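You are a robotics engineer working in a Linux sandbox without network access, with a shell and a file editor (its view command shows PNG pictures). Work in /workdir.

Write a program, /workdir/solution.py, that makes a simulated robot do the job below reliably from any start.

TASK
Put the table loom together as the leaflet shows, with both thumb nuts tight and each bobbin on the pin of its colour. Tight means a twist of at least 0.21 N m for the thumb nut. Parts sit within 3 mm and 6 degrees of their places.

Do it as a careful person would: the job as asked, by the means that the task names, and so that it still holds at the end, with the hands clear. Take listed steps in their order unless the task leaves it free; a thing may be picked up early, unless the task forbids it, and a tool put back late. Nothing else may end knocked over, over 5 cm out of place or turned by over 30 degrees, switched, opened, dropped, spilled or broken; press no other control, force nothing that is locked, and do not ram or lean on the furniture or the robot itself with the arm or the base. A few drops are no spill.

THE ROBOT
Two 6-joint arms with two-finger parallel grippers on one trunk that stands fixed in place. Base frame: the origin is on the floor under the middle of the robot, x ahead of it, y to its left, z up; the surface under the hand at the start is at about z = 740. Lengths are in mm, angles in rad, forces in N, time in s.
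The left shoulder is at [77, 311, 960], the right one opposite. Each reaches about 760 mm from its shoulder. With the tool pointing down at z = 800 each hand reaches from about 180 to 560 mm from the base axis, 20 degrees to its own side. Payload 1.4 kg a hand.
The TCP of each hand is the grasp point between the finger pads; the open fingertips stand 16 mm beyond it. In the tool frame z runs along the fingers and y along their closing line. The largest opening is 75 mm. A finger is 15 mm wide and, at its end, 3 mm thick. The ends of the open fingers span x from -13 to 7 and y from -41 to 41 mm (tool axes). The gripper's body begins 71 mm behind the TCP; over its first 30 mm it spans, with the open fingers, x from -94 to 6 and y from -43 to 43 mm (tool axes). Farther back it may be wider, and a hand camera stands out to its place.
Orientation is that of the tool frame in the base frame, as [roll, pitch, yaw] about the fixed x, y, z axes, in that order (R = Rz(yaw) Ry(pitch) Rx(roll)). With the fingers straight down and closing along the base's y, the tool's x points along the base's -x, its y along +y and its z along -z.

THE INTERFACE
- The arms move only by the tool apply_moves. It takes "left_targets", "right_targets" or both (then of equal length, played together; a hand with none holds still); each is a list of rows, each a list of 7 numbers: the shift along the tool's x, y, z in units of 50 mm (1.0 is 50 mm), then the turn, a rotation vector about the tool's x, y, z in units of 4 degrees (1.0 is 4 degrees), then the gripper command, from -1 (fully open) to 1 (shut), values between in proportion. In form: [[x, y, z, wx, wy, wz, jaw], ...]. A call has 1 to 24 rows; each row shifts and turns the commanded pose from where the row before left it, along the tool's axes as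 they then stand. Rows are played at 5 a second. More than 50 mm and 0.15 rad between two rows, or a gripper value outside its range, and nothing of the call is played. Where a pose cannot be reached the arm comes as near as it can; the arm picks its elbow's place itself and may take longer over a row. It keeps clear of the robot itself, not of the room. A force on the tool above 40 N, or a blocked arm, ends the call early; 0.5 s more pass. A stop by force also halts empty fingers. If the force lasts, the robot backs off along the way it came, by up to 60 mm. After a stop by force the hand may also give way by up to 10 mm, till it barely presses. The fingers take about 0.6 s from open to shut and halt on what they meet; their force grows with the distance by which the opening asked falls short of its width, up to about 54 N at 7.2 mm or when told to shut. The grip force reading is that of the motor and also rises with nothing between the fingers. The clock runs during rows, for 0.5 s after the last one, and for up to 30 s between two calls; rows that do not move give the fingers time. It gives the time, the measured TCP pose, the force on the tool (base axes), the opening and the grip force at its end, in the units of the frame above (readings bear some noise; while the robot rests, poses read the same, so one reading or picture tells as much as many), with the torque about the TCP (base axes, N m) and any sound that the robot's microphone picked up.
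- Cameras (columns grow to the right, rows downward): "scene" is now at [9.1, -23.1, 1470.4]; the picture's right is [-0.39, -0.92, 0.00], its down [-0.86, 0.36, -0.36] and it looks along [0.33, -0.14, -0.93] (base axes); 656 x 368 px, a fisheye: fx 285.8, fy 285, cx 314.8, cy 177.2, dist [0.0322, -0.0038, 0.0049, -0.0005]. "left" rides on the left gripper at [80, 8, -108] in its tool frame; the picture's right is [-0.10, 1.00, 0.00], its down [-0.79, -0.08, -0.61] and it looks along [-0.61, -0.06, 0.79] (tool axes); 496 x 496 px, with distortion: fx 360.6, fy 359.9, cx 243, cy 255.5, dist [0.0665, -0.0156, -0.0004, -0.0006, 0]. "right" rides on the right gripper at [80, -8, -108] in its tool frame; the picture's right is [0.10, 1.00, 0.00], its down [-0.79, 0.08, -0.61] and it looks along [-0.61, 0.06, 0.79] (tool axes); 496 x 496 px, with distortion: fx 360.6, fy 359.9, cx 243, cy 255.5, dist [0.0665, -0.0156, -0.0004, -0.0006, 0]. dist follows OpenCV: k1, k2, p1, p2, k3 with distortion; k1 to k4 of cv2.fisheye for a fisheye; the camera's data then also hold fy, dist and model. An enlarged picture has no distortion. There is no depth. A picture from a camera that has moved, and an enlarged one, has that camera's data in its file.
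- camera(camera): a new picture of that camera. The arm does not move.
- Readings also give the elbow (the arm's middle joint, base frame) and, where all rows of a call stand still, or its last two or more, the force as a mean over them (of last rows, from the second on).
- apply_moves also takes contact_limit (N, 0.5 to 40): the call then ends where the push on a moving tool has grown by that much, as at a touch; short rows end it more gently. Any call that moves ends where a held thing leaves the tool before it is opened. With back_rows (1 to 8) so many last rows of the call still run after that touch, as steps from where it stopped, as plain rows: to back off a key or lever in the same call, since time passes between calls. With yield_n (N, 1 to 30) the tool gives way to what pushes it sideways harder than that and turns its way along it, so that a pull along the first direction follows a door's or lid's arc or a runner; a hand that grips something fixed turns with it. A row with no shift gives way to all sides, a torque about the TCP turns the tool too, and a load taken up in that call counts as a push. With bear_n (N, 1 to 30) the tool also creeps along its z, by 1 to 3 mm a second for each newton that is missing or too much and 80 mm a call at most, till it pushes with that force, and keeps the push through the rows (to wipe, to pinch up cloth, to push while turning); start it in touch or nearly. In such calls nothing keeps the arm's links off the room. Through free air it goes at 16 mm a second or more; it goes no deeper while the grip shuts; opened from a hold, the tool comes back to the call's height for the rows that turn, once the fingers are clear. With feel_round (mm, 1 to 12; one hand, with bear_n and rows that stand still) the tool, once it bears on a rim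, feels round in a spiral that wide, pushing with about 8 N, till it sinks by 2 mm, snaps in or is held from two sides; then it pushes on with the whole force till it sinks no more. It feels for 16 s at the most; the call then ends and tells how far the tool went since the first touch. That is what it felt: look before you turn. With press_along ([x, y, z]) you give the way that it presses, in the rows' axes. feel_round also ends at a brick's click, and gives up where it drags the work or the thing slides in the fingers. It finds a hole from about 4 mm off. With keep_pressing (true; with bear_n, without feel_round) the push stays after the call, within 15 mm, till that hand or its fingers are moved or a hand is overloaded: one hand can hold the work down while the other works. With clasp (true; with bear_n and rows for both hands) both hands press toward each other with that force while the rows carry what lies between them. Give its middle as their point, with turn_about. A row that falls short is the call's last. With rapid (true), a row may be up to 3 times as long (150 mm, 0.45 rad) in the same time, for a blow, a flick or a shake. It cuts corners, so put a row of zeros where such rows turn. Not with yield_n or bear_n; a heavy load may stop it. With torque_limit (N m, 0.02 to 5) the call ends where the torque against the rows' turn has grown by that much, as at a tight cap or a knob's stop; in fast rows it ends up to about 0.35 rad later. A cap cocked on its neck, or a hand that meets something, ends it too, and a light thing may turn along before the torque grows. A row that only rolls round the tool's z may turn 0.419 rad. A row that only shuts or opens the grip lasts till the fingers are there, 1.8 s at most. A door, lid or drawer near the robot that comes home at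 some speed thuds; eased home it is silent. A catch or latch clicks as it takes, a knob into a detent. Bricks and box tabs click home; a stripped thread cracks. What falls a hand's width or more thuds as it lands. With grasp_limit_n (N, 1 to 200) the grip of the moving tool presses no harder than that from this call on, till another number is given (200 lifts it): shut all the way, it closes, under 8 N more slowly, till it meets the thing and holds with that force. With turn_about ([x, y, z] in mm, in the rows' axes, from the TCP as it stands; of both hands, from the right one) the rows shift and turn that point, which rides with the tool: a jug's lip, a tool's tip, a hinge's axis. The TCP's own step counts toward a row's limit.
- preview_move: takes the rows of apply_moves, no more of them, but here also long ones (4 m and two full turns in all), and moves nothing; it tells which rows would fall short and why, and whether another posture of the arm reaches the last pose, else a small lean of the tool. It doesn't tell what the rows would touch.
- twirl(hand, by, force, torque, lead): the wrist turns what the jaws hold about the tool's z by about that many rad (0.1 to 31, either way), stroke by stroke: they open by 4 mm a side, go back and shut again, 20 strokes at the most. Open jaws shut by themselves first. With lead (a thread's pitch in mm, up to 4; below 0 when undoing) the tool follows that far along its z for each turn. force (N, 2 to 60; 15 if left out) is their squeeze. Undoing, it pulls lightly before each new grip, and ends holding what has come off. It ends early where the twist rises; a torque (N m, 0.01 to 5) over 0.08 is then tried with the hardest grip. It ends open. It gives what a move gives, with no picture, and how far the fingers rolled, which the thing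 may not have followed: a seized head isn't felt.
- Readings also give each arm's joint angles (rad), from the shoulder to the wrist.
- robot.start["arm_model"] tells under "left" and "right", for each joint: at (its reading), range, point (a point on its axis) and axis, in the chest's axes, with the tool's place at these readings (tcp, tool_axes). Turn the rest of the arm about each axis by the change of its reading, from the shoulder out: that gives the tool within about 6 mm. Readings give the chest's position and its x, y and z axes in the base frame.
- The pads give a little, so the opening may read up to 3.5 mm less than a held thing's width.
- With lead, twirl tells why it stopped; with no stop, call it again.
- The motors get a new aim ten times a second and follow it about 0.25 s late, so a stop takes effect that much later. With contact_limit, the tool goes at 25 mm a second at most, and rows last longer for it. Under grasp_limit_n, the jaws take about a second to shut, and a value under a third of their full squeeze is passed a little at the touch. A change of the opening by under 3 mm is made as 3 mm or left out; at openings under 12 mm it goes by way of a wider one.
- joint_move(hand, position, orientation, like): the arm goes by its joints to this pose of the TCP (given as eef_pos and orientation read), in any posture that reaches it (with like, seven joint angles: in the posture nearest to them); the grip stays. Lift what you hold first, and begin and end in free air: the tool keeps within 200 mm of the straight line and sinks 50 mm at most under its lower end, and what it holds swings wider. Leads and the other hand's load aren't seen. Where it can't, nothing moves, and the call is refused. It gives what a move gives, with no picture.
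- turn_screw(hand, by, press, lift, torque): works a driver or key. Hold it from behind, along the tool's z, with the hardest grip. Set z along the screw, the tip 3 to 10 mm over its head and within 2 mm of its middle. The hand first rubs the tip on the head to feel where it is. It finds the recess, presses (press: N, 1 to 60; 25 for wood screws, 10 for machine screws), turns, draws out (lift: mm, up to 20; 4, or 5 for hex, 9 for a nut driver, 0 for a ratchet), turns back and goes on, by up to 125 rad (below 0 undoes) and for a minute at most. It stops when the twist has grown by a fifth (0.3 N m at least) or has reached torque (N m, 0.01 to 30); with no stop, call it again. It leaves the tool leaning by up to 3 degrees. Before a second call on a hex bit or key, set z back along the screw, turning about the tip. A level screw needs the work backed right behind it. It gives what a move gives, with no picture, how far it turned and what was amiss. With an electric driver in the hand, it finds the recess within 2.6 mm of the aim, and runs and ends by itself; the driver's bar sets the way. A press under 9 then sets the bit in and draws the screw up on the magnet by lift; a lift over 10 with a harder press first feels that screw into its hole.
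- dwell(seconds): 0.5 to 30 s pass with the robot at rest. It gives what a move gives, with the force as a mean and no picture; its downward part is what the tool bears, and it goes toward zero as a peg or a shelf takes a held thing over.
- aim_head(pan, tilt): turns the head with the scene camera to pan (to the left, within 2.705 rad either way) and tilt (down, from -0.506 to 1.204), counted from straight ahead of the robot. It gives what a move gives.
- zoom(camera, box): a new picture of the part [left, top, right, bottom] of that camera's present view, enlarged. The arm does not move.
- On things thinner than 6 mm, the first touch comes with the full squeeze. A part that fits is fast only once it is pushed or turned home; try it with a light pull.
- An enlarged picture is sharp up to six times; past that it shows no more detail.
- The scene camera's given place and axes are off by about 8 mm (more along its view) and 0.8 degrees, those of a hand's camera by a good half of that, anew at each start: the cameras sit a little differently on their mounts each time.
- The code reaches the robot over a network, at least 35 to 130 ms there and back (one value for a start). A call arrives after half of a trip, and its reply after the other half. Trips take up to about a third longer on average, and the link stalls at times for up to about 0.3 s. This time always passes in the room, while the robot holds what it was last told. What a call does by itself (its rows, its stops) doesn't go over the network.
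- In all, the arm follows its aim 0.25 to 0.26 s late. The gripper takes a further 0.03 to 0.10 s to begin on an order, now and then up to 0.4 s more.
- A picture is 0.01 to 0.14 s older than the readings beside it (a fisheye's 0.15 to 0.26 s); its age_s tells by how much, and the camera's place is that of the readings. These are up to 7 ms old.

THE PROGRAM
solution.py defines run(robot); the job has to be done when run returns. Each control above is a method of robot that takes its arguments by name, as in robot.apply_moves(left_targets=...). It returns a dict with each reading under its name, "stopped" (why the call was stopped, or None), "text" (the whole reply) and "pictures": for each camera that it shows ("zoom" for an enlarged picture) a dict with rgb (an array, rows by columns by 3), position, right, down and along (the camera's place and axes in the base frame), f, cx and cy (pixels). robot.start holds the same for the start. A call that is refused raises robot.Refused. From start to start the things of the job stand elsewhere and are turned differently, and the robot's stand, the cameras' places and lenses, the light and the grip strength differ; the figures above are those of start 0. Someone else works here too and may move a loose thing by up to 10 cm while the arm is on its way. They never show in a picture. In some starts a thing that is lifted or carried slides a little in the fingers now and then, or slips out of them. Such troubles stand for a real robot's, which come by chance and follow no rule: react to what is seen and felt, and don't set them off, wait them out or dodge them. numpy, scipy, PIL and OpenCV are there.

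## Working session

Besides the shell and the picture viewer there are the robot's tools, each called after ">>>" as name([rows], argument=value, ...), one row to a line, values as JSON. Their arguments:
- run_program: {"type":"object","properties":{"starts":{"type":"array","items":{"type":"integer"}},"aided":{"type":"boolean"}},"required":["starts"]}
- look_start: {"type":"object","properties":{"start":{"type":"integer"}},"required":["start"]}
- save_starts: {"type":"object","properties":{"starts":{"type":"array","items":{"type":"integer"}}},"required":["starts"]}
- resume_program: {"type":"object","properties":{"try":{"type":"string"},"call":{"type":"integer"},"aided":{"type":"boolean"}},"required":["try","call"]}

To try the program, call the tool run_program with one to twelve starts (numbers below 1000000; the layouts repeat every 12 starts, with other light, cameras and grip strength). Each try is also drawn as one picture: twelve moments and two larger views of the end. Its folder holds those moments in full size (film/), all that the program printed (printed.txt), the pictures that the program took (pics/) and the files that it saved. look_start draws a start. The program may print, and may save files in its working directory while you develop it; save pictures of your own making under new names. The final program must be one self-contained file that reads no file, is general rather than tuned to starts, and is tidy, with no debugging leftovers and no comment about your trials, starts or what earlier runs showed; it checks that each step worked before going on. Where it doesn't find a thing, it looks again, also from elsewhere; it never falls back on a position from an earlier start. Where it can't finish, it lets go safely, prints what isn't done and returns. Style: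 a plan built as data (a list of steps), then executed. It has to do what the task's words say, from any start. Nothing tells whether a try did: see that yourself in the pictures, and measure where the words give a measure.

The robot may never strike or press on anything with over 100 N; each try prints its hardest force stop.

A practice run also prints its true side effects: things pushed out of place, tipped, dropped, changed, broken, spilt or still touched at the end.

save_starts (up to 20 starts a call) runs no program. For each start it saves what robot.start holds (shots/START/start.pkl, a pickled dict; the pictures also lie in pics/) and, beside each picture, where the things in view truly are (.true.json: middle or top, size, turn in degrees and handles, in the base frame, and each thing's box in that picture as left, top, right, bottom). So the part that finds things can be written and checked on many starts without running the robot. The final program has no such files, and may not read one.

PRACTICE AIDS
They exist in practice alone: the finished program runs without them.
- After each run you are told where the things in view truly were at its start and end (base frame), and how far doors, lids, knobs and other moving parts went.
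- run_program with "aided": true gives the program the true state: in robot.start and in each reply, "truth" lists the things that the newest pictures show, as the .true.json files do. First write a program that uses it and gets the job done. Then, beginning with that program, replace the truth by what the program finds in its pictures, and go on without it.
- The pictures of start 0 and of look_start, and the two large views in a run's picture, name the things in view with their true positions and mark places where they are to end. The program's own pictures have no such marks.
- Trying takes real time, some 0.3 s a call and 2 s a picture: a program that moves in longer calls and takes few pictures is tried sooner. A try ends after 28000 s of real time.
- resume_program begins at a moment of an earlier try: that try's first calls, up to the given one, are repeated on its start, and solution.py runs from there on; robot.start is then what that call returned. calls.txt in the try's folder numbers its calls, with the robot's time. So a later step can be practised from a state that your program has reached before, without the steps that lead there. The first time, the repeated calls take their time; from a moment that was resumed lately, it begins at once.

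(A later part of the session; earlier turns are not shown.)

```bash
cd /workdir && cat src/40_kinematics.py src/45_grips.py
```

```text
# ---------------------------------------------------------------------------
# The arm's geometry
# ---------------------------------------------------------------------------

JOINTS = [0, 1, 3, 4, 5, 6]
DOWN = np.diag([-1.0, 1.0, -1.0])
FINGER_EDGE, FINGER_TIP = 6.3, 15.5


def finger_shape(side):
    """A finger, with its pad in the plane y = 0."""
    s = Shape()
    end, tip, knee, heel = ((FINGER_EDGE, side * y, z) for y, z in ((0, 15.5), (2.6, 15.5), (7.4, -11.2), (21.5, -45)))
    pad = [(-5.9, 0, 15.5), (-27.2, side * 0.5, -10), (-42.3, side * 1.5, -28)]
    s.line(tip, knee, EX, dark=-side * EY)
    s.line(knee, heel, EX, dark=-side * EY)
    s.line(end, tip, EX, dark=-EZ, weight=3, trim=0.7)
    s.line(end, pad[0], -side * EY, dark=-EZ)
    s.line(pad[0], pad[1], -side * EY, dark=EX, weight=0.5)
    s.line(pad[1], pad[2], -side * EY, dark=EX, weight=0.5)
    waist = (FINGER_EDGE, side * 0.6, -11.2)
    s.solid([end, tip, knee, waist, *pad[:2], (-5.9, side * 2.6, 15.5), (-27.2, side * 5, -10)])
    s.solid([knee, heel, waist, *pad[1:], (-42.3, side * 10, -28),
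             *itertools.product((FINGER_EDGE, -60), (side * 3, side * 25), (-62,))])
    return s.finish()


def palm_shape():
    s = Shape()
    s.block((-94, 6), (-46, 46), (-88, -64))
    s.block((0, 12), (-60, 60), (-88, -57))
    s.lathe((-44, 0, 0), EZ, [(-200, 30), (-88, 30)], bare=(0,))
    return s.finish()


def limb_shape(length):
    s = Shape()
    s.lathe((0, 0, 0), EX, [(-35, 45), (length + 35, 45)], bare=(0,))
    return s.finish()


def finger_points():
    """Points on the surface of the finger on the +y side, with its pad in the plane y = 0."""
    points = []
    for z, far, inner, outer in ((FINGER_TIP, -6, 0, 2.6), (10, -10.5, 0, 3.6), (4, -15.5, 0, 4.7), (-3, -21.5, 0, 5.9),
                                 (-11, -28, 0.5, 7.4), (-20, -36, 1, 11), (-29, -43, 1.5, 15), (-38, -54, 2, 18.5),
                                 (-47, -72, 2.5, 22), (-54, -94, 3, 24), (-63, -94, 3, 25)):
        for x in np.linspace(far, FINGER_EDGE, 2 + int((FINGER_EDGE - far) // (7 if z > -30 else 12))):
            points += [(x, inner, z), (x, outer, z)]
    return np.array(points)


def palm_balls(side):
    """Balls (centre and radius) that cover the gripper's body, the camera and its stalk."""
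    balls = [(x, y, -76, 12) for x in np.linspace(-84, -4, 6) for y in np.linspace(-46, 46, 7)
             if x in (-84, -4) or abs(y) == 46 or y == 0]
    balls += [(-44, 0, z, 31) for z in (-110, -135, -160, -185)]
    balls += [(x, side * 8 * (x + 44) / 134, -120, 7) for x in range(-10, 80, 9)]
    balls += [(88, side * 8, -118, 19)]
    return np.array(balls, float)


class Linkage:
    """One arm as its motors read it: a turret, three joints in one plane, a sideways wrist and a roll."""

    def __init__(self, model, chest):
        self.rest = np.array(model['at'])[JOINTS]
        self.limits = np.array(model['range'])[JOINTS]
        self.points = apply(chest, np.array(model['point'])[JOINTS])
        self.axes = unit(np.array(model['axis'])[JOINTS] @ chest[:3, :3].T)
        self.tool = chest @ pose(model['tcp'], Rotation.from_matrix(np.array(model['tool_axes']).T).as_matrix())
        p, a = self.points, self.axes
        wrist = p[4] + a[4] * ((p[5] - p[4]) @ a[4])
        self.wrist = apply(inv(self.tool), wrist)
        out = unit(np.cross(a[1], EZ))
        self.shoulder = np.array([(p[1] - p[0]) @ out, p[1][2]])
        links = np.array([p[2] - p[1], p[3] - p[2], wrist - p[3]])
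        self.lengths = np.hypot(links @ out, links[:, 2])
        self.senses = np.sign([a[0][2], 1, 1, 1, a[4] @ out, a[5] @ self.tool[:3, 2]])
        self.zero = self.rest - self.angles(self.tool[None])[0][0] * self.senses

    def forward(self, q):
        """The tool's pose, the joints' places and their axes."""
        m, points, axes = np.eye(4), [], []
        for i, (p, a) in enumerate(zip(self.points, self.axes)):
            points.append(apply(m, p))
            axes.append(m[:3, :3] @ a)
            r = rot(a * (q[i] - self.rest[i]))
            m = m @ pose(p - r @ p, r)
        return m @ self.tool, np.array(points), np.array(axes)

    def angles(self, tools):
        """For many tool poses: geometric joint angles, reach to spare, and balls that cover the arm."""
        x, z = tools[:, :3, 0], tools[:, :3, 2]
        wrist = tools[:, :3, 3] + tools[:, :3, :3] @ self.wrist
        out = unit((wrist - self.points[0]) * (1, 1, 0))
        normal = np.cross(EZ, out)
        sideways = (z * normal).sum(1)
        link = unit(z - sideways[:, None] * normal)
        hinge = np.cross(link, normal)
        upper, fore, short = self.lengths
        end = wrist - short * link
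        u, v = ((end - self.points[0]) * out).sum(1) - self.shoulder[0], self.shoulder[1] - end[:, 2]
        span = np.hypot(u, v)
        bend = np.arccos(np.clip((span ** 2 - upper ** 2 - fore ** 2) / (2 * upper * fore), -1, 1))
        dip = np.arctan2(v, u) - np.arctan2(fore * np.sin(bend), upper + fore * np.cos(bend))
        pitch = np.arctan2(-link[:, 2], (link * out).sum(1))
        angles = np.stack([np.arctan2(out[:, 1], out[:, 0]), dip, bend, pitch - dip - bend,
                           np.arcsin(np.clip(sideways, -1, 1)),
                           np.arctan2((np.cross(-hinge, x) * z).sum(1), (-hinge * x).sum(1))], 1)
        back = -np.cos(dip + bend)[:, None] * out + np.sin(dip + bend)[:, None] * EZ
        balls = [(wrist + 50 * hinge, 38), (end, 45)] + [(end + d * back, 40) for d in (50, 100, 150, 200, 250)]
        return angles, upper + fore - span, np.stack([np.c_[c, np.full(len(c), r)] for c, r in balls], 1)

    def inverse(self, tools):
        angles, spare, balls = self.angles(tools)
        return self.zero + angles * self.senses, spare, balls

    def spare(self, q):
        """How much farther the arm could reach."""
        upper, fore, _ = self.lengths
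        return upper + fore - np.sqrt(upper ** 2 + fore ** 2 + 2 * upper * fore * np.cos(q[..., 2] - self.zero[2]))

    def room(self, q):
        """How far the joints are from their ends."""
        return np.minimum(q - self.limits[:, 0], self.limits[:, 1] - q).min(-1)

    def within(self, q):
        """Joint angles kept off their ends, and the elbow off its straight place."""
        low = self.limits[:, 0] + 0.02
        low[2] = self.zero[2] + 0.27
        return np.clip(q, low, self.limits[:, 1] - 0.02)


class Calibration:
    """Where the tool truly is at given joint readings: a Kalman filter on the arm's errors, fed by pictures."""
    OFFSETS, SAG, BASE, TOOL, DRIFT, SLACK = np.split(np.arange(33), [6, 9, 15, 21, 27])
    USUAL = np.r_[[0] * 6, 0.0075, 0.004, 0.011, 0, 0, 0, 0, -0.8 * DEG, 0, [0] * 12, -0.002, [0] * 5]
    SPREAD = np.r_[[0.007] * 3, 0.05, 0.03, 0.05, [0.003] * 3, [30] * 3, 0.25 * DEG, 0.4 * DEG, 0.25 * DEG, [0.6] * 3,
                   [0.3 * DEG] * 3, [0.8] * 3, [0.15 * DEG] * 3, 0.0015, [0.0007] * 5]

    def __init__(self, link):
        self.link = link
        self.state, self.cov = self.USUAL.copy(), np.diag(self.SPREAD ** 2)
        self.sense = np.zeros(6)    # the way that each joint last went, from -1 to 1
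        # The readings are nearly right with the arm straight ahead and the fingers down.
        ahead = pose((400, link.points[0][1], 900), DOWN)
        tool, slopes = self.predict(link.inverse(ahead[None])[0][0])
        gain = self.cov @ slopes[:3].T @ np.linalg.inv(slopes[:3] @ self.cov @ slopes[:3].T + 4 * np.eye(3))
        self.state += gain @ gap(tool, ahead)[:3]
        self.cov = self.first_cov = self.cov - gain @ slopes[:3] @ self.cov

    def predict(self, q):
        """The tool's true pose, and how it moves with the errors (the first six: with the joints)."""
        x = self.state
        tool, points, axes = self.link.forward(q)
        masses = np.array([points[2], points[3], apply(tool, (-44, 0, -120))])
        load = np.array([-np.cross(masses[i - 1:] - points[i], EZ).sum(0) @ axes[i] for i in (1, 2, 3)])
        load /= (900, 550, 190)
        true = q + x[self.OFFSETS] + x[self.SLACK] * self.sense + np.r_[0, x[self.SAG] * load, 0, 0]
        tool, points, axes = self.link.forward(true)
        at, frame, none = tool[:3, 3], tool[:3, :3], np.zeros((3, 3))
        joints = np.vstack([np.cross(axes, at - points).T, axes.T])
        shifts = np.hstack([np.block([[np.eye(3), -skew(at - points[0])], [none, np.eye(3)]]),
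                            np.block([[frame, none], [none, frame]]), np.eye(6)])
        return (nudge(tool, shifts @ x[np.r_[self.BASE, self.TOOL, self.DRIFT]]),
                np.hstack([joints, joints[:, 1:4] * load, shifts, joints * self.sense]))

    def inverse(self, tools):
        """For many true tool poses: joint readings, reach to spare, room to the joints' ends, and the arm's balls.

        Reach and room have to suffice both for the arm as it is and for the arm as it is read.
        """
        x, link = self.state, self.link
        true, spare, balls = link.inverse(tools)
        base = shifted(turned(np.eye(4), link.points[0], x[self.BASE][3:]), x[self.BASE][:3])
        q = link.inverse(inv(base) @ tools @ inv(nudge(np.eye(4), x[self.TOOL])))[0] - x[self.OFFSETS]
        return q, np.minimum(spare, link.spare(q)), np.minimum(link.room(true), link.room(q)), balls

    def aim(self, goal):
        """The joint readings at which the tool truly has a pose, or comes nearest to it."""
        q = self.link.within(self.inverse(goal[None])[0][0])
        scale = np.r_[1, 1, 1, 60, 60, 60]
        for _ in range(8):
            tool, slopes = self.predict(q)
            miss, slopes = gap(tool, goal) * scale, slopes[:, :6] * scale[:, None]
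            if np.abs(miss).max() < 0.02:
                break
            free = np.ones(6, bool)
            for _ in range(2):
                step = np.linalg.solve((slopes * free).T @ (slopes * free) + 5 * np.eye(6), (slopes * free).T @ miss)
                free &= np.abs(self.link.within(q + step) - q) > 0.5 * np.abs(step) - 1e-9
            q = self.link.within(q + step.clip(-0.2, 0.2))
        return q

    def moved(self, change):
        """What holds only for one place fades as the joints move."""
        keep = np.ones(len(self.state))
        keep[self.DRIFT] = 0.95 * np.exp(-np.linalg.norm(change) / 0.8)
        self.state *= keep
        self.cov = self.cov * np.outer(keep, keep) + np.diag((1 - keep ** 2) * self.SPREAD ** 2)

    def forget(self):
        """Trust what was learnt no more than what was known at first."""
        self.cov = self.first_cov

    def unsettle(self, cov):
        """Allow for an error that holds only for this place."""
        self.cov = self.cov.copy()
        self.cov[np.ix_(self.DRIFT, self.DRIFT)] += cov

    def doubt(self, q):
        slopes = self.predict(q)[1]
        return slopes @ self.cov @ slopes.T + spread(0.1, 0.03)

    def learn(self, q, seen, cov):
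        """Take over a pose and its covariance that a fit has made of the predicted ones."""
        tool, slopes = self.predict(q)
        gain = self.cov @ slopes.T @ np.linalg.inv(self.doubt(q))
        self.cov = self.cov - gain @ (self.doubt(q) - cov) @ gain.T
        self.state = self.state + gain @ gap(tool, seen)


# ---------------------------------------------------------------------------
# Ways to hold each kind of part
# ---------------------------------------------------------------------------

PAD_MIDDLE = np.array([-2.0, 0.0, 5.0])
PAD_POINTS = np.array([(x, 0, z) for z in np.arange(14.0, -10, -2.5) for x in np.arange(5, 0.83 * z - 18, -2.5)])
FINGER_POINTS = finger_points()


def tools_apply(tools, points):
    """Points of the tool, for each of many tool poses."""
    return points @ tools[:, :3, :3].transpose(0, 2, 1) + tools[:, None, :3, 3]


def spins(count, axis=EZ):
    return [pose(r=rot(axis * a)) for a in np.arange(count) * 2 * np.pi / count]


class Kind:
    """A kind of part: its shape and weight, the turns that leave it alike, and its grips as tool poses in its frame.

    Each pinch is a turn (degrees) that takes y to its closing line, a width, and places for the pads' middle,
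    with a price for each.
    """

    def __init__(self, shape, weight, alike, pinches):
        self.shape, self.weight, self.alike = SHAPES[shape], weight, np.array(alike)
        grips, widths, prices = [], [], []
        for (turn, width, places), lean in itertools.product(pinches, np.arange(-90, 91, 7.5) * DEG):
            turn = rot(np.multiply(turn, DEG))
            frame = turn @ rot(-EY * lean) @ DOWN
            for x, z, price in places:
                grips.append(pose(turn @ (x, 0, z) - frame @ PAD_MIDDLE, frame))
                widths.append(width)
                prices.append(price)
        grips, widths = np.array(grips), np.array(widths, float)
        across = grips[:, None, :3, 1] * widths[:, None, None] / 2
        pads, fingers = tools_apply(grips, PAD_POINTS), tools_apply(grips, FINGER_POINTS[::2] * (1, 0, 1))
        palm = palm_balls(0)
        touch = np.min([(self.distance(pads + side * (across - unit(across))) < 0).sum(1) for side in (-1, 1)], 0)
        room = np.min([self.distance(fingers + side * (across + 2 * unit(across))).min(1) for side in (-1, 1)], 0)
        keep = (touch >= 8) & (room > 0.3) & ((self.distance(tools_apply(grips, palm[:, :3])) - palm[:, 3]).min(1) > 6)
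        self.grips, self.widths, self.prices = grips[keep], widths[keep], (prices + 14 / np.maximum(touch, 1))[keep]
        spans = (np.linspace(a, b, 2 + int((b - a) // 14)) for a, b in zip(self.shape.low, self.shape.high))
        grid = np.array(list(itertools.product(*spans)))
        self.points = np.vstack([grid[self.shape.distance(grid) < 5], self.shape.corners[::5]])

    def distance(self, points):
        return self.shape.distance(points.reshape(-1, 3)).reshape(points.shape[:-1])


def places(xs, zs, price=0.0, per_mm=0.0):
    return [(x, z, price + per_mm * abs(x)) for x in xs for z in zs]


def kinds():
    square = (0, 0, 0)
    barrel = places((-45, -20, 0, 20), (0, 4), per_mm=0.015)
    plank = (places((-38, -20, 0, 20), (66, 74), per_mm=0.015) + places((-76, -60), (52,), per_mm=0.02)
             + places((-77,), (70,), per_mm=0.02))
    return {
        'side': Kind('side', 1.45, spins(2), [(square, 16, plank)]),
        'heddle': Kind('heddle', 0.55, spins(2), [(square, 10, places((-52, -40, -20, 0), (109,), per_mm=0.01)
                                                   + places((-55,), (80, 95), 0.8))]),
        'roller': Kind('roller', 0.7, [a @ b for a in spins(2) for b in spins(45, EX)],
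                       [(square, 32.6, barrel), (square, 23.4, places((-94, -91, 91, 94), (0, 2.5, 5), 1.0))]),
        ('roller', 'red'): Kind('roller', 0.7, spins(2), [((roll, 0, 0), 32.6, barrel) for roll in range(-40, 41, 10)]),
        'rail': Kind('rail', 0.22, spins(2),
                     [(square, 18, places((-76, -60, -45, -22, 0), (12, 13.5, 15), per_mm=0.015))]),
        'nut': Kind('nut', 0.1, spins(72),
                    [(square, 28.4, places((0,), (15, 16.5)) + places((-3, -6), (15,), per_mm=0.1)),
                     ((180, 0, 0), 28.4, places((0,), (-3.5, -7), 2.0))]),
        'bobbin': Kind('bobbin', 0.15, spins(36), [(square, 27.5, places((0,), (26, 33)))]),
        'comb': Kind('comb', 0.15, spins(2), [(square, 12, places((-13, 0), (28,)))]
                     + [((0, 0, bearing), 19, places((0,), (66, 76), 0.6)) for bearing in range(0, 180, 15)])}


KINDS = kinds()


def way_out(tools):
    """The steepest way by which open fingers slip off what is between them."""
    closing = tools[..., :3, 1]
    return unit(EZ - closing[..., 2:] * closing)


def clearance(balls, things, limit=40.0):
    """The least distance from the table and from things, for each row of balls (centre and radius)."""
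    centres, radii = balls[..., :3].reshape(-1, 3), balls[..., 3].ravel()
    least = np.minimum(centres[:, 2] - TABLE_Z - radii, limit)
    for thing in things:
        own = apply(inv(thing.world), centres)
        near = np.maximum(thing.shape.low - own, own - thing.shape.high).max(1) - radii < least
        if near.any():
            least[near] = np.minimum(least[near], thing.shape.distance(own[near]) - radii[near])
    return least.reshape(balls.shape[:-1]).min(-1)
```

```bash
cd /workdir && cat src/50_arm.py src/60_bench.py
```

```text
# ---------------------------------------------------------------------------
# One arm: moving its true pose, by rows of apply_moves
# ---------------------------------------------------------------------------

OPEN, FULL_GRIP = 75.0, 200


def camera_pose(picture):
    axes = np.array([picture['right'], picture['down'], picture['along']]).T
    return pose(picture['position'], Rotation.from_matrix(axes).as_matrix())


def between(a, b, step, turn):
    """Poses on the straight way from a to b, without a."""
    way = gap(a, b)
    count = max(1, int(np.ceil(max(np.linalg.norm(way[:3]) / step, np.linalg.norm(way[3:]) / turn))))
    return [nudge(a, way * i / count) for i in range(1, count + 1)]


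class Arm:
    STIFFNESS = np.array([80, 80, 80, 10, 10, 10]) * 1000.0             # N mm for each rad that a joint gives
    FRICTION = np.array([0.002, 0.007, 0.005, 0.005, 0.003, 0.003])     # how far each joint trails its command
    RUN_IN = np.array([0.009, 0.012, 0.012, 0.015, 0.012, 0.012])       # the way that it needs to trail steadily

    def __init__(self, robot, name):
        self.robot, self.name = robot, name
        self.side = 1 if name == 'left' else -1
        start = robot.start
        self.link = Linkage(start['arm_model'][name], pose(start['chest position'], np.array(start['chest axes']).T))
        self.calibration = Calibration(self.link)
        self.hand = Node(name, np.eye(4), palm_shape(), margin=2)
        self.fingers = [Node('finger', np.eye(4), finger_shape(side), self.hand, margin=1.3) for side in (-1, 1)]
        self.limbs = [Node('limb', np.eye(4), limb_shape(length), margin=5) for length in self.link.lengths]
        self.q = self.held = self.stopped = None
        self.parked, self.squeeze = False, FULL_GRIP
        self.read(start)
        self.command, self.aim, self.opening = self.reading, self.q, self.width
        self.bias, self.trail = np.zeros(6), np.zeros(6)
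        self.lens = start['pictures'][name]
        self.camera = Node('camera', inv(self.reading) @ camera_pose(self.lens), parent=self.hand)

    @property
    def body(self):
        return [self.hand, *self.fingers, *self.limbs]

    def read(self, reply):
        self.reading = pose(reply[self.name + '_eef_pos'],
                            Rotation.from_euler('xyz', reply[self.name + '_orientation']).as_matrix())
        q = np.array(reply[self.name + '_joint angles'])[JOINTS]
        if self.q is not None:
            self.calibration.moved(q - self.q)
        short = (line for line in reply.get('text', '').splitlines() if 'out of reach' in line)
        self.q, self.width, self.stopped = q, reply[self.name + '_width'], reply.get('stopped') or next(short, None)
        self.force, self.torque = np.array(reply[self.name + '_force']), np.array(reply[self.name + '_torque'])
        self.hand.local = self.calibration.predict(q)[0]
        for finger, side in zip(self.fingers, (-1, 1)):
            finger.local = pose((0, side * self.width / 2, 0))
        joints = self.link.forward(q)[1]
        for limb, a, b in zip(self.limbs, joints[1:], joints[2:]):
            along, across = unit(b - a), unit(np.cross(b - a, b - joints[0] + EZ))
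            limb.local = pose(a, np.array([along, across, np.cross(along, across)]).T)

    @property
    def aimed(self):
        """The true pose that the arm was last sent to."""
        return self.calibration.predict(self.aim)[0]

    def sighting(self, eye, sight, roll=0.0):
        """The tool's pose at which its camera looks from a place along a direction."""
        across = unit(np.cross(EZ, sight))
        axes = np.array([np.cross(across, sight), across, sight]).T @ rot(EZ * roll) @ rot(EY * 25 * DEG)
        return pose(eye - axes @ self.camera.local[:3, 3], axes)

    def give(self, q, push):
        """How far the joints give under the held part's weight and a push (force, and torque about the TCP)."""
        tool, points, axes = self.link.forward(q)
        torques = np.cross(axes, tool[:3, 3] - points) @ push[:3] + axes @ push[3:]
        if self.held:
            centre = apply(tool @ self.held.local, self.held.shape.middle)
            torques += np.cross(axes, centre - points)[:, 2] * self.held.kind.weight
        return torques / self.STIFFNESS

    def play(self, path, opening=None, pushes=0.0, steady=False, squeeze=FULL_GRIP):
        """Go through joint angles, with one opening and push for all or one for each. False if the arm was stopped.

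        The commands lead each joint by its friction; with steady, that lead stays as it is.
        """
        openings = np.broadcast_to(self.opening if opening is None else opening, len(path))
        targets, last = [], self.command
        for q, width, push in zip(path, openings, np.broadcast_to(pushes, (len(path), 6))):
            for sense in () if steady else (self.trail, self.calibration.sense):
                sense[:] = np.clip(sense + (q - self.aim) / 0.002, -1, 1)
            target = nudge(self.link.forward(q + self.trail * self.FRICTION + self.give(q, push))[0], self.bias)
            target = target if distance(last, target) > 0.2 else last
            targets += [(m, width) for m in between(last, target, 49, 0.148)]
            last, self.aim = target, q
        self.opening, self.parked = openings[-1], False
        options = {} if squeeze == self.squeeze == FULL_GRIP else {'grasp_limit_n': squeeze}
        self.squeeze = squeeze
        for first in range(0, len(targets), 24):
            rows, passed = [], []
            for target, width in targets[first:first + 24]:
                step = inv(self.command) @ target
                rows.append([*(step[:3, 3] / 50), *(rotvec(step[:3, :3]) / (4 * DEG)), 1 - 2 * width / OPEN])
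                passed += between(self.command, target, 1, 0.004)
                self.command = target
            self.read(self.robot.apply_moves(**{self.name + '_targets': np.round(rows, 7).tolist()}, **options))
            if self.stopped:
                self.command, self.aim = min(passed, key=lambda m: distance(m, self.reading)), self.q
                if 'measured' in self.stopped or 'out of reach' in self.stopped:
                    self.command, self.bias = self.reading, np.zeros(6)
                log(f'  STOPPED {self.name}: {self.stopped} F {self.force}')  #DEV
                return False
        return True

    def take_up_lag(self, most=13.0, share=1.0):
        """From here on, lead the commands by what the tool now falls short. False if that is too much for free air."""
        lag = gap(self.link.forward(self.q)[0], self.link.forward(self.aim)[0])
        log('    lag', dg(lag), 'bias', dg(self.bias), 'trail', self.trail)  #DEV
        if extent(lag) > most or extent(self.bias + lag) > 25:
            self.aim = self.q
            return False
        self.bias, self.aim = self.bias + share * lag, self.aim + share * (self.q - self.aim)
        return True

    def drop_lead(self):
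        """In free air: end the lead, and count the commands from the readings if the two have drifted apart."""
        usual = self.link.forward(self.q + self.trail * self.FRICTION)[0]
        log('    drift', dg(gap(usual, self.command)), 'bias', dg(self.bias))  #DEV
        self.bias = np.zeros(6)
        if distance(usual, self.command) > 6:
            self.command = usual

    def relax(self, openings):
        """Stay where the arm is without pushing, while the fingers go through some openings."""
        self.trail[:] = 0
        return self.play([self.q] * len(openings), openings, steady=True)

    def line(self, *goals, step=25.0, turn=0.1):
        """Joint angles along straight ways through true poses."""
        ends = (self.aimed, *goals)
        return [self.calibration.aim(m) for a, b in zip(ends, ends[1:]) for m in between(a, b, step, turn)]

    def descent(self, goal, up, top, bottom=0.0):
        """Joint angles straight down to a pose, each joint coming from one side so that it trails steadily."""
        aim = self.calibration.aim
        side = np.sign(aim(shifted(goal, 10 * up)) - aim(goal) - 0.002 * self.trail + 1e-9)
        shares = np.linspace(1, 0, 4 + int((top - bottom) // 14)) ** 1.4
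        path = np.array([aim(shifted(goal, up * (bottom + (top - bottom) * share))) for share in shares])
        extra = side * np.maximum(self.RUN_IN - side * (path[0] - path[2]), 0)
        path[:2] += np.outer((1, 0.4), extra)
        return [path[0], *path, path[-1]]

    def balls(self, tools, widths, slack=0.0):
        """For many tool poses: reach to spare, room to the joints' ends, and balls that cover hand and arm."""
        _, spare, room, arm = self.calibration.inverse(tools)
        reach = np.broadcast_to(widths, len(tools))[:, None] / 2 + slack * (FINGER_POINTS[:, 1] > 0)
        fingers = [tools_apply(tools, (FINGER_POINTS + reach[..., None] * EY) * (1, side, 1)) for side in (-1, 1)]
        palm = palm_balls(self.side)
        centres = np.concatenate([*fingers, tools_apply(tools, palm[:, :3]), arm[..., :3]], 1)
        radii = np.r_[np.zeros(len(FINGER_POINTS) * 2), palm[:, 3] + 3, arm[0, :, 3] + 3]
        return spare, room, np.concatenate([centres, np.broadcast_to(radii[:, None], (*centres.shape[:2], 1))], 2)

    def clearances(self, tools, width, things):
        """For many tool poses: how far the hand, the arm and what they hold are from things."""
        balls = self.balls(tools, width)[2]
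        if self.held:
            carried = tools_apply(tools @ self.held.local, self.held.kind.points)
            balls = np.concatenate([balls, np.pad(carried, ((0, 0), (0, 0), (0, 1)))], 1)
        return clearance(balls, things)

    def free_height(self, goal, up, width, things, least):
        """How far over a pose the hand and what it holds are well clear of everything."""
        heights = np.arange(least, 160.0, 4)
        free = self.clearances(np.array([shifted(goal, h * up) for h in heights]), width, things) > 11
        return heights[free.argmax()]

    def prices(self, tools, widths, slack, things, rise):
        """How awkward each tool pose is to work at and to rise from; infinite where it cannot be done."""
        higher, leaving = tools.copy(), tools.copy()
        higher[:, 2, 3] += rise
        leaving[:, :3, 3] += 16 * way_out(tools)
        spare, room = np.min([self.calibration.inverse(t)[1:3] for t in (tools, higher)], 0)
        clear = np.where((spare > 7) & (room > 0.07) & (np.abs(tools[:, 2, 1]) < 0.8) & (tools[:, 2, 2] < 0.2), 8.0, 0)
        for poses in (tools, leaving):
            able = np.flatnonzero(clear > 0.4)
            for some in np.array_split(able, 1 + len(able) // 300) if len(able) else ():
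                balls = self.balls(poses[some], widths[some], slack)[2]
                clear[some] = np.minimum(clear[some], clearance(balls, things, 8.0))
        price = sum(most * np.exp(-np.maximum(margin, 0) / scale)
                    for most, margin, scale in ((4, spare, 14), (3, room, 0.12), (3, clear, 1.5)))
        return np.where(clear > 0.4, price + 0.6 * (1 + tools[:, 2, 2]), np.inf)

    def lifted(self, tool, level):
        """A pose raised to a level, and drawn toward the shoulder where that is out of reach."""
        tool = raised(tool, max(0, level - tool[2, 3]))
        back = unit((self.link.points[0] - tool[:3, 3]) * (1, 1, 0))
        for _ in range(40):
            if self.calibration.inverse(tool[None])[1][0] > 9:
                break
            tool = shifted(tool, 4 * back)
        return tool

    def route(self, goal, things, width):
        """Joint angles that go up, over and down to a true pose, as low as is safe; None if there is no way."""
        start, best = self.aimed, (8.0, None)
        room = min(0.03, self.calibration.inverse(start[None])[2][0] - 0.03)
        for level in np.arange(min(start[2, 3], goal[2, 3]), 1100, 12):
            ups = [self.lifted(m, level) for m in (start, goal)]
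            a, b = self.calibration.inverse(np.array(ups))[0]
            count = 1 + int(max(np.linalg.norm(gap(*ups)[:3]) / 15, np.abs(a - b).max() / 0.05))
            tools = np.array([self.link.forward(q)[0] for q in np.linspace(a, b, count + 1)])
            down = np.array(between(ups[1], goal, 12, 0.1))
            clear = min(self.clearances(tools, width, things).min(), self.clearances(down, width, things).min() + 8)
            if self.calibration.inverse(tools)[2].min() > room and clear > best[0] + 1:
                best = (clear, ups)
                if clear > 24:
                    break
        if best[1] is None:
            return None
        up, over = best[1]
        a, b = self.calibration.aim(up), self.calibration.aim(over)
        count = 1 + int(max(np.linalg.norm(gap(up, over)[:3]) / 38, np.abs(a - b).max() / 0.11,
                            np.linalg.norm(gap(up, over)[3:]) / 0.13))
        down = [self.calibration.aim(m) for m in between(over, goal, 22, 0.1)]
        return self.line(up, step=35) + [a] + list(np.linspace(a, b, count + 1)[1:]) + [b] + down


# ---------------------------------------------------------------------------
# The bench: where everything is, kept up by pictures
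# ---------------------------------------------------------------------------

RESTING = spread((0.6, 0.6, 0.2), (0.15, 0.15, 0.5))
ROLLING = spread((1.5, 1.5, 0.2), (0.15, 0.15, 1.0))
HELD = spread((1.0, 0.3, 1.0), (0.7, 1.5, 0.7))
SLID = spread((7.0, 0.5, 7.0), (1.0, 7.0, 1.0))
FIRM, SHAKEN = spread(0, 0), spread(3.5, 0.7)


class Setback(Exception):
    """Something did not go as meant; the step is begun again from what is then seen."""


def at_rest(thing):
    """The doubt about the pose of a thing that has been left alone."""
    return ROLLING if thing.name == 'roller' else RESTING


def fisheye_pixel(picture, point):
    c = apply(inv(camera_pose(picture)), point)
    angle = np.arctan2(np.hypot(*c[:2]), c[2])
    bent = angle * (1 + np.dot(picture['dist'][:4], angle ** np.array([2, 4, 6, 8])))
    return (picture['cx'], picture['cy']) + bent * unit(c[:2]) * (picture['f'], picture['fy'])


class Bench:
    def __init__(self, robot):
        self.robot = robot
        self.arms = [Arm(robot, name) for name in ('left', 'right')]
        self.things, self.fences, self.lost, self.missed = [], [], [], set()
        self.board = self.fisheye = None
        self.neck = Node('neck', np.eye(4))
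        self.head = Node('head', np.eye(4), parent=self.neck, cov=spread(8, 0.8))
        self.pins = {}

    def other(self, arm):
        return self.arms[arm is self.arms[0]]

    def blockers(self):
        return self.things + [node for arm in self.arms for node in arm.body]

    def obstacles(self, *but):
        return [thing for thing in self.things if thing not in but] + self.fences

    def lose(self, thing):
        """A thing is no longer where it was thought to be."""
        self.things.remove(thing)
        self.lost.append(thing)

    def turn_head(self, pan=0.0, tilt=0.95):
        self.robot.aim_head(pan=pan, tilt=tilt)
        self.fisheye = self.robot.camera(camera='scene')['pictures']['scene']
        self.neck.local = camera_pose(self.fisheye)

    def zoom(self, camera, lens, middle, half):
        size = np.array(lens['rgb'].shape[1::-1])
        u, v = np.clip(middle, half, size - half).round().astype(int).tolist()
        return self.robot.zoom(camera=camera, box=[u - half, v - half, u + half, v + half])['pictures']['zoom']

    def glance(self, point):
        """The data of an enlarged picture by the head's camera, round a point."""
        return self.zoom('scene', self.fisheye, fisheye_pixel(self.fisheye, point), 58)

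    def panorama(self):
        """One sharp picture of the table before the robot, put together from enlarged ones of the head's camera."""
        f = 5.2 * self.fisheye['f']
        corners = apply(inv(self.neck.local), list(itertools.product(*WORKPLACE, (TABLE_Z, TABLE_Z + 60))))
        corners = f * corners[:, :2] / corners[:, 2:]
        centre, size = -corners.min(0), np.ptp(corners, axis=0).astype(int)
        total, weights = np.zeros((size[1], size[0], 3), np.float32), np.zeros((size[1], size[0], 1), np.float32)
        for x, y in itertools.product((625, 345), (-480, -165, 165, 480)):
            data = self.glance((x, y * (x + 900) / 1525, TABLE_Z))
            scale, rgb = f / data['f'], np.float32(data['rgb'])
            warp = np.c_[scale * np.eye(2), centre - scale * np.array([data['cx'], data['cy']])]
            ramps = [np.minimum(np.arange(n), np.arange(n)[::-1]) ** 4.0 for n in rgb.shape[:2]]
            weight = cv2.warpAffine(np.float32(np.outer(*ramps)), warp, tuple(size))[..., None]
            total += weight * cv2.warpAffine(rgb, warp, tuple(size), flags=cv2.INTER_CUBIC)
            weights += weight
        rgb = np.uint8((total / np.maximum(weights, 1e-6)).clip(0, 255))
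        cv2.imwrite(f"pano_{_T['calls']}.jpg", rgb[..., ::-1], [1, 96]); pickle.dump(dict(f=f, cx=centre[0], cy=centre[1], cam=self.head.world, truth=self.robot.last.get('truth')), open(f"pano_{_T['calls']}.pkl", 'wb'))  #DEV
        return Picture(dict(rgb=rgb, f=f, cx=centre[0], cy=centre[1]), self.head)

    def shoot(self, arm, point=None, span=150.0):
        """A picture by a hand's camera: all that it sees, or enlarged round a point."""
        size = np.array(arm.lens['rgb'].shape[1::-1])
        middle, half = size / 2, int(size.min()) // 2
        if point is not None:
            c = apply(inv(arm.camera.world), point)
            middle = (arm.lens['cx'], arm.lens['cy']) + arm.lens['f'] * c[:2] / max(c[2], 1)
            half = min(half, int(arm.lens['f'] * span / np.linalg.norm(c)))
        return Picture(self.zoom(arm.name, arm.lens, middle, half), arm.camera)

    def find_mount(self, arm):
        """Measure where a hand's camera sits, from its own fingers."""
        arm.camera.cov = spread(3.5, 0.5)
        fit = Fit([self.shoot(arm)], arm.fingers, [arm.camera], arm.fingers).run()
        show(fit, f'mount {arm.name} {fit.support(*arm.fingers)[0]:.2f}')  #DEV
        return fit.support(*arm.fingers)[0] > 0.6

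    def look(self, arm, focus=None, doubts=(), watched=False):
        """Fit the hand, and a part that it holds or is near, to new pictures. False if they do not fit.

        Where they do not fit well, the part is sought within each further doubt, and the hand more widely.
        """
        arms, pictures = [arm], [self.shoot(arm)]
        if watched:
            pictures.append(Picture(self.glance(focus.middle), self.head))
        if watched and self.other(arm).parked:
            arms.append(self.other(arm))
            pictures.append(self.shoot(arms[1], focus.middle - 25 * EZ))
        dump_look(self, arm, focus, doubts, watched, arms)  #DEV
        rest = [thing for thing in self.things if thing is not focus and any(p.shows(thing) for p in pictures)]
        for thing in rest:
            thing.local = thing.anchor
        for each in arms:
            each.hand.cov = each.calibration.doubt(each.q)
        lead = [arm.hand, focus] if focus else [arm.hand]
        free = lead + [each.hand for each in arms[1:]] + [self.head] + rest
        doubts, tried = doubts or [focus and focus.cov], []
        for shake, doubt in [(FIRM, doubt) for doubt in doubts] + [(SHAKEN, doubts[0])]:
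            covs = [arm.hand.cov + shake, doubt][:len(lead)] + [node.cov for node in free[len(lead):]]
            fit = Fit(pictures, lead[1:] + rest, free, self.blockers(), block_diag(*covs), rest).run(lead=len(lead))
            grades = [fit.grade(arm.hand, [p for p in fit.probes if p.picture is pictures[0] and p.node is not focus])]
            grades += [fit.grade(focus, [p for p in fit.probes if p.node is focus])] if focus else []
            show(fit, f'look {arm.name} hand {dg(fit.strain()[:6])} rest {np.round(fit.support(*rest), 2)}' + (f' {focus.name} {dg(fit.strain()[6:12])} {np.round(fit.support(focus), 2)}' if focus else '') + ' grades ' + ' '.join(f'{g:.2f}' for g in grades) + ''.join(f' !{t.name} {fit.support(t)[0]:.2f}/{fit.support(t)[1]:.0f}' for t in rest if fit.support(t)[0] < 0.4 and fit.support(t)[1] > 10))  #DEV
            good = fit.support(focus)[0] > 0.55 if focus else fit.support(*rest)[0] > 0.45
            tried.append((good, sum(grades) - 0.05 * len(tried), shake, fit, [node.local for node in free]))
            fit.place(fit.prior)
            if good and min(grades) > 0.5:
                break
        good, _, shake, fit, locals_ = max(tried, key=lambda each: each[:2])
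        if good:
            head = self.head.local
            fit.place(locals_)
            self.head.local = head
            arm.calibration.unsettle(shake)
            for each in arms:
                each.calibration.learn(each.q, each.hand.local, fit.cov_of(each.hand))
            self.missed = {thing for thing in rest if fit.support(thing)[0] < 0.25 and fit.support(thing)[1] > 20}
        if focus:
            focus.anchor = focus.local
        return good
```

```bash
cd /workdir && cat src/65_survey.py
```

```text
# ---------------------------------------------------------------------------
# Surveying the table, with both hands standing aside
# ---------------------------------------------------------------------------

class Surveyor:
    FOUND, ASTRAY, STEADY = spread((4, 4, 1), (0.3, 0.3, 3)), spread(7, 9), spread(1, 0.1)
    BOARD = spread((0.3, 0.3, 0.01), (0.01, 0.01, 0.1))

    def __init__(self, bench):
        self.bench = bench

    def count(self, name):
        return sum(thing.name == name for thing in self.bench.things)

    def missing(self):
        return [name for name, count in STOCK.items() if self.count(name) < count]

    def overlaps(self, part):
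        points = apply(part.world, part.shape.corners * 0.6 + part.shape.middle * 0.4)
        points = np.linspace(points, part.middle, 4).reshape(-1, 3)
        return clearance(np.pad(points, ((0, 0), (0, 1))), self.bench.obstacles(part)) < -1.5

    def guesses(self, view, name, rolls):
        """Things of a name that a picture seems to show, with their support, the best first."""
        found = []
        for roll in rolls:
            for place in scan(view, name, roll, self.bench.things, 8):
                thing = Thing(name, place, self.FOUND)
                fit = Fit([view.cut(thing, 40)], [thing], [thing], self.bench.blockers()).run(count=2)
                share, count = fit.support(thing)
                found.append((share * count / (count + 3), thing))
        return sorted(found, key=lambda pair: -pair[0])

    def find_board(self, view):
        """Find the board anywhere; returns the covariance of its pose and the head's."""
        bench = self.bench
        tried, head = [], bench.head.local
        for place in scan(view, 'board', 0, [], 3):
            board = Thing('board', place, spread((30, 30, 0.1), (0.02, 0.02, 3)))
            fit = Fit([view.cut(board, 40)], [board], [board, bench.head], bench.blockers()).run(lead=2)
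            tried.append((fit.support(board)[0], board.local, bench.head.local, fit.posterior))
            bench.head.local = head
        support, place, head, cov = max(tried, key=lambda each: each[0])
        log(f'  board {support:.2f} at', place[:3, 3])  #DEV
        if support < (0.4 if bench.board else 0.7):
            raise Setback('the board is not seen')
        bench.head.local = head
        bench.board = bench.board or Thing('board', place, self.BOARD)
        bench.board.put(place, None)
        bench.things.append(bench.board)
        return cov

    def find_head_mount(self, cov):
        """Measure where the head's camera sits, and with it the board's place, by turning the head both ways."""
        bench, board = self.bench, self.bench.board
        for pan in (0.4, -0.4):
            bench.turn_head(pan, 0.55)
            picture = Picture(bench.glance(board.middle), bench.head)
            fit = Fit([picture], [board], [board, bench.head], bench.blockers(), cov).run(lead=2)
            show(fit, f'head mount {fit.support(board)[0]:.2f} {dg(gap(np.eye(4), bench.head.local))} board {board.at} {heading(board.world) / DEG:.2f}')  #DEV
            if fit.support(board)[0] > 0.6:
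                cov = fit.posterior
            else:
                fit.place(fit.prior)
        bench.turn_head()
        bench.head.cov, board.anchor = self.STEADY, board.local

    def find_trays(self, view):
        trays = [Thing('tray', place, RESTING) for place in find_trays(view)]
        self.bench.things = [thing for thing in self.bench.things if thing.name != 'tray'] + trays

    def settle(self, view):
        """Fit the head's camera and all things to a picture; returns those that it does not show at their places."""
        bench = self.bench
        fit = Fit([view], bench.things, [bench.head] + bench.things, bench.blockers())
        fit.refine()
        show(fit, 'survey ' + ' '.join(f'{t.name[:3]} {fit.support(t)[0]:.2f}' for t in bench.things if t.name != 'tray') + f' head {dg(fit.strain()[:6])}')  #DEV
        return [thing for thing in bench.things
                if fit.support(thing)[1] > 8 and fit.support(thing)[0] < (0.45 if thing.step else 0.58)]

    def take_stock(self, view):
        """Find everything for the first time, standing as it was laid out."""
        bench = self.bench
        Fit([view.cut(bench.board, 40)], [bench.board], [bench.head], bench.blockers()).run()
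        self.find_trays(view)
        bench.fences = [Thing('leaflet', bench.board.local)]
        for y in PIN_YS:
            disc = Thing('disc', flat(PIN_X, y, BOARD_TOP), parent=bench.board)
            bench.pins[f'{colour_of(view, disc, bench.blockers())} pin'] = disc
        for name, count in STOCK.items():
            for support, part in self.guesses(view, name, [0]):
                if support > 0.66 and self.count(name) < count and not self.overlaps(part):
                    bench.things.append(part)
                    part.colour = colour_of(view, part, bench.blockers())
        self.settle(view)
        for thing in bench.things:
            thing.anchor, thing.cov = thing.local, self.BOARD if thing is bench.board else at_rest(thing)

    def check_stock(self, view):
        """Give up the things that are no longer where they were."""
        bench = self.bench
        for thing in bench.things:
            thing.local = thing.anchor
        gone = self.settle(view)
        if bench.board in gone:
            bench.things.remove(bench.board)
            try:
                self.find_board(view)
            except Setback:
                bench.things.append(bench.board)
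                raise
            gone = self.settle(view)
        self.find_trays(view)
        for part in gone:
            if part.name in STOCK:
                log('  gone:', part.name, part.colour, part.at)  #DEV
                bench.lose(part)

    def examine(self, view, part):
        """Measure a part's whole pose with all three cameras; returns its support."""
        bench = self.bench
        pictures = [view.cut(part, 50)] + [bench.shoot(arm, part.middle, part.shape.radius + 45) for arm in bench.arms]
        part.cov = self.ASTRAY
        fit = Fit(pictures, [part], [part], bench.blockers()).run(count=5)
        share, count = fit.support(part)
        show(fit, f'examine {part.name} {share:.2f}/{count:.0f} at {part.middle} lean {lean_of(part.world) / DEG:.0f} moved {dg(fit.strain())} overlap {self.overlaps(part)} {truth_of(bench, part)}')  #DEV
        colours = (colour_of(picture, part, bench.blockers() + [part]) for picture in pictures)
        part.colour = next(filter(None, colours), part.colour)
        return 0.0 if self.overlaps(part) else share * count / (count + 6)

    def admit(self, part):
        """Take a part that is found again into the stock. If it has not moved, it keeps its role."""
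        bench = self.bench
        part.cov = spread(1, 1)
        lost = [old for old in bench.lost if old.name == part.name]
        old = min(lost, key=lambda each: np.linalg.norm(each.middle - part.middle), default=None)
        if old:
            bench.lost.remove(old)
        if old and old.step and np.linalg.norm(old.middle - part.middle) < 5:
            part = old
        else:
            part.local = grounded(part, bench.things)
        part.attach(part.parent)
        bench.things.append(part)

    def seek(self, views, name):
        """Find one more part of a name: near where one was, or else lying anywhere. False if there is none."""
        for old in self.bench.lost:
            part = Thing(name, old.world)
            if old.name == name and self.examine(views[0], part) > 0.55:
                self.admit(part)
                return True
        for view in views:
            guesses = [pair for pair in self.guesses(view, name, LIES[name]) if not self.overlaps(pair[1])]
            log('  guesses', [(round(s, 2), p.middle.round().tolist(), round(lean_of(p.world) / DEG)) for s, p in guesses[:4]])  #DEV
            tried = [(self.examine(views[0], part), part) for support, part in guesses[:4]
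                     if support > max(0.35, guesses[0][0] - 0.2)]
            support, part = max(tried, key=lambda pair: pair[0], default=(0, None))
            if support > 0.5:
                self.admit(part)
                return True
        return False

    def survey(self):
        """Bring all poses up to date; returns the names of the parts that are not found."""
        bench = self.bench
        if not bench.board:
            self.find_head_mount(self.find_board(bench.panorama()))
        views = [bench.panorama()]
        (self.check_stock if bench.pins else self.take_stock)(views[0])
        for arm in bench.arms:
            if not bench.look(arm):
                arm.calibration.forget()
                if not bench.look(arm):
                    raise Setback(f"the {arm.name} hand's camera does not find the table")
        if self.missing():
            views += [bench.shoot(arm) for arm in bench.arms]
        for name in self.missing():
            while name in self.missing() and self.seek(views, name):
                pass
        return self.missing()
```

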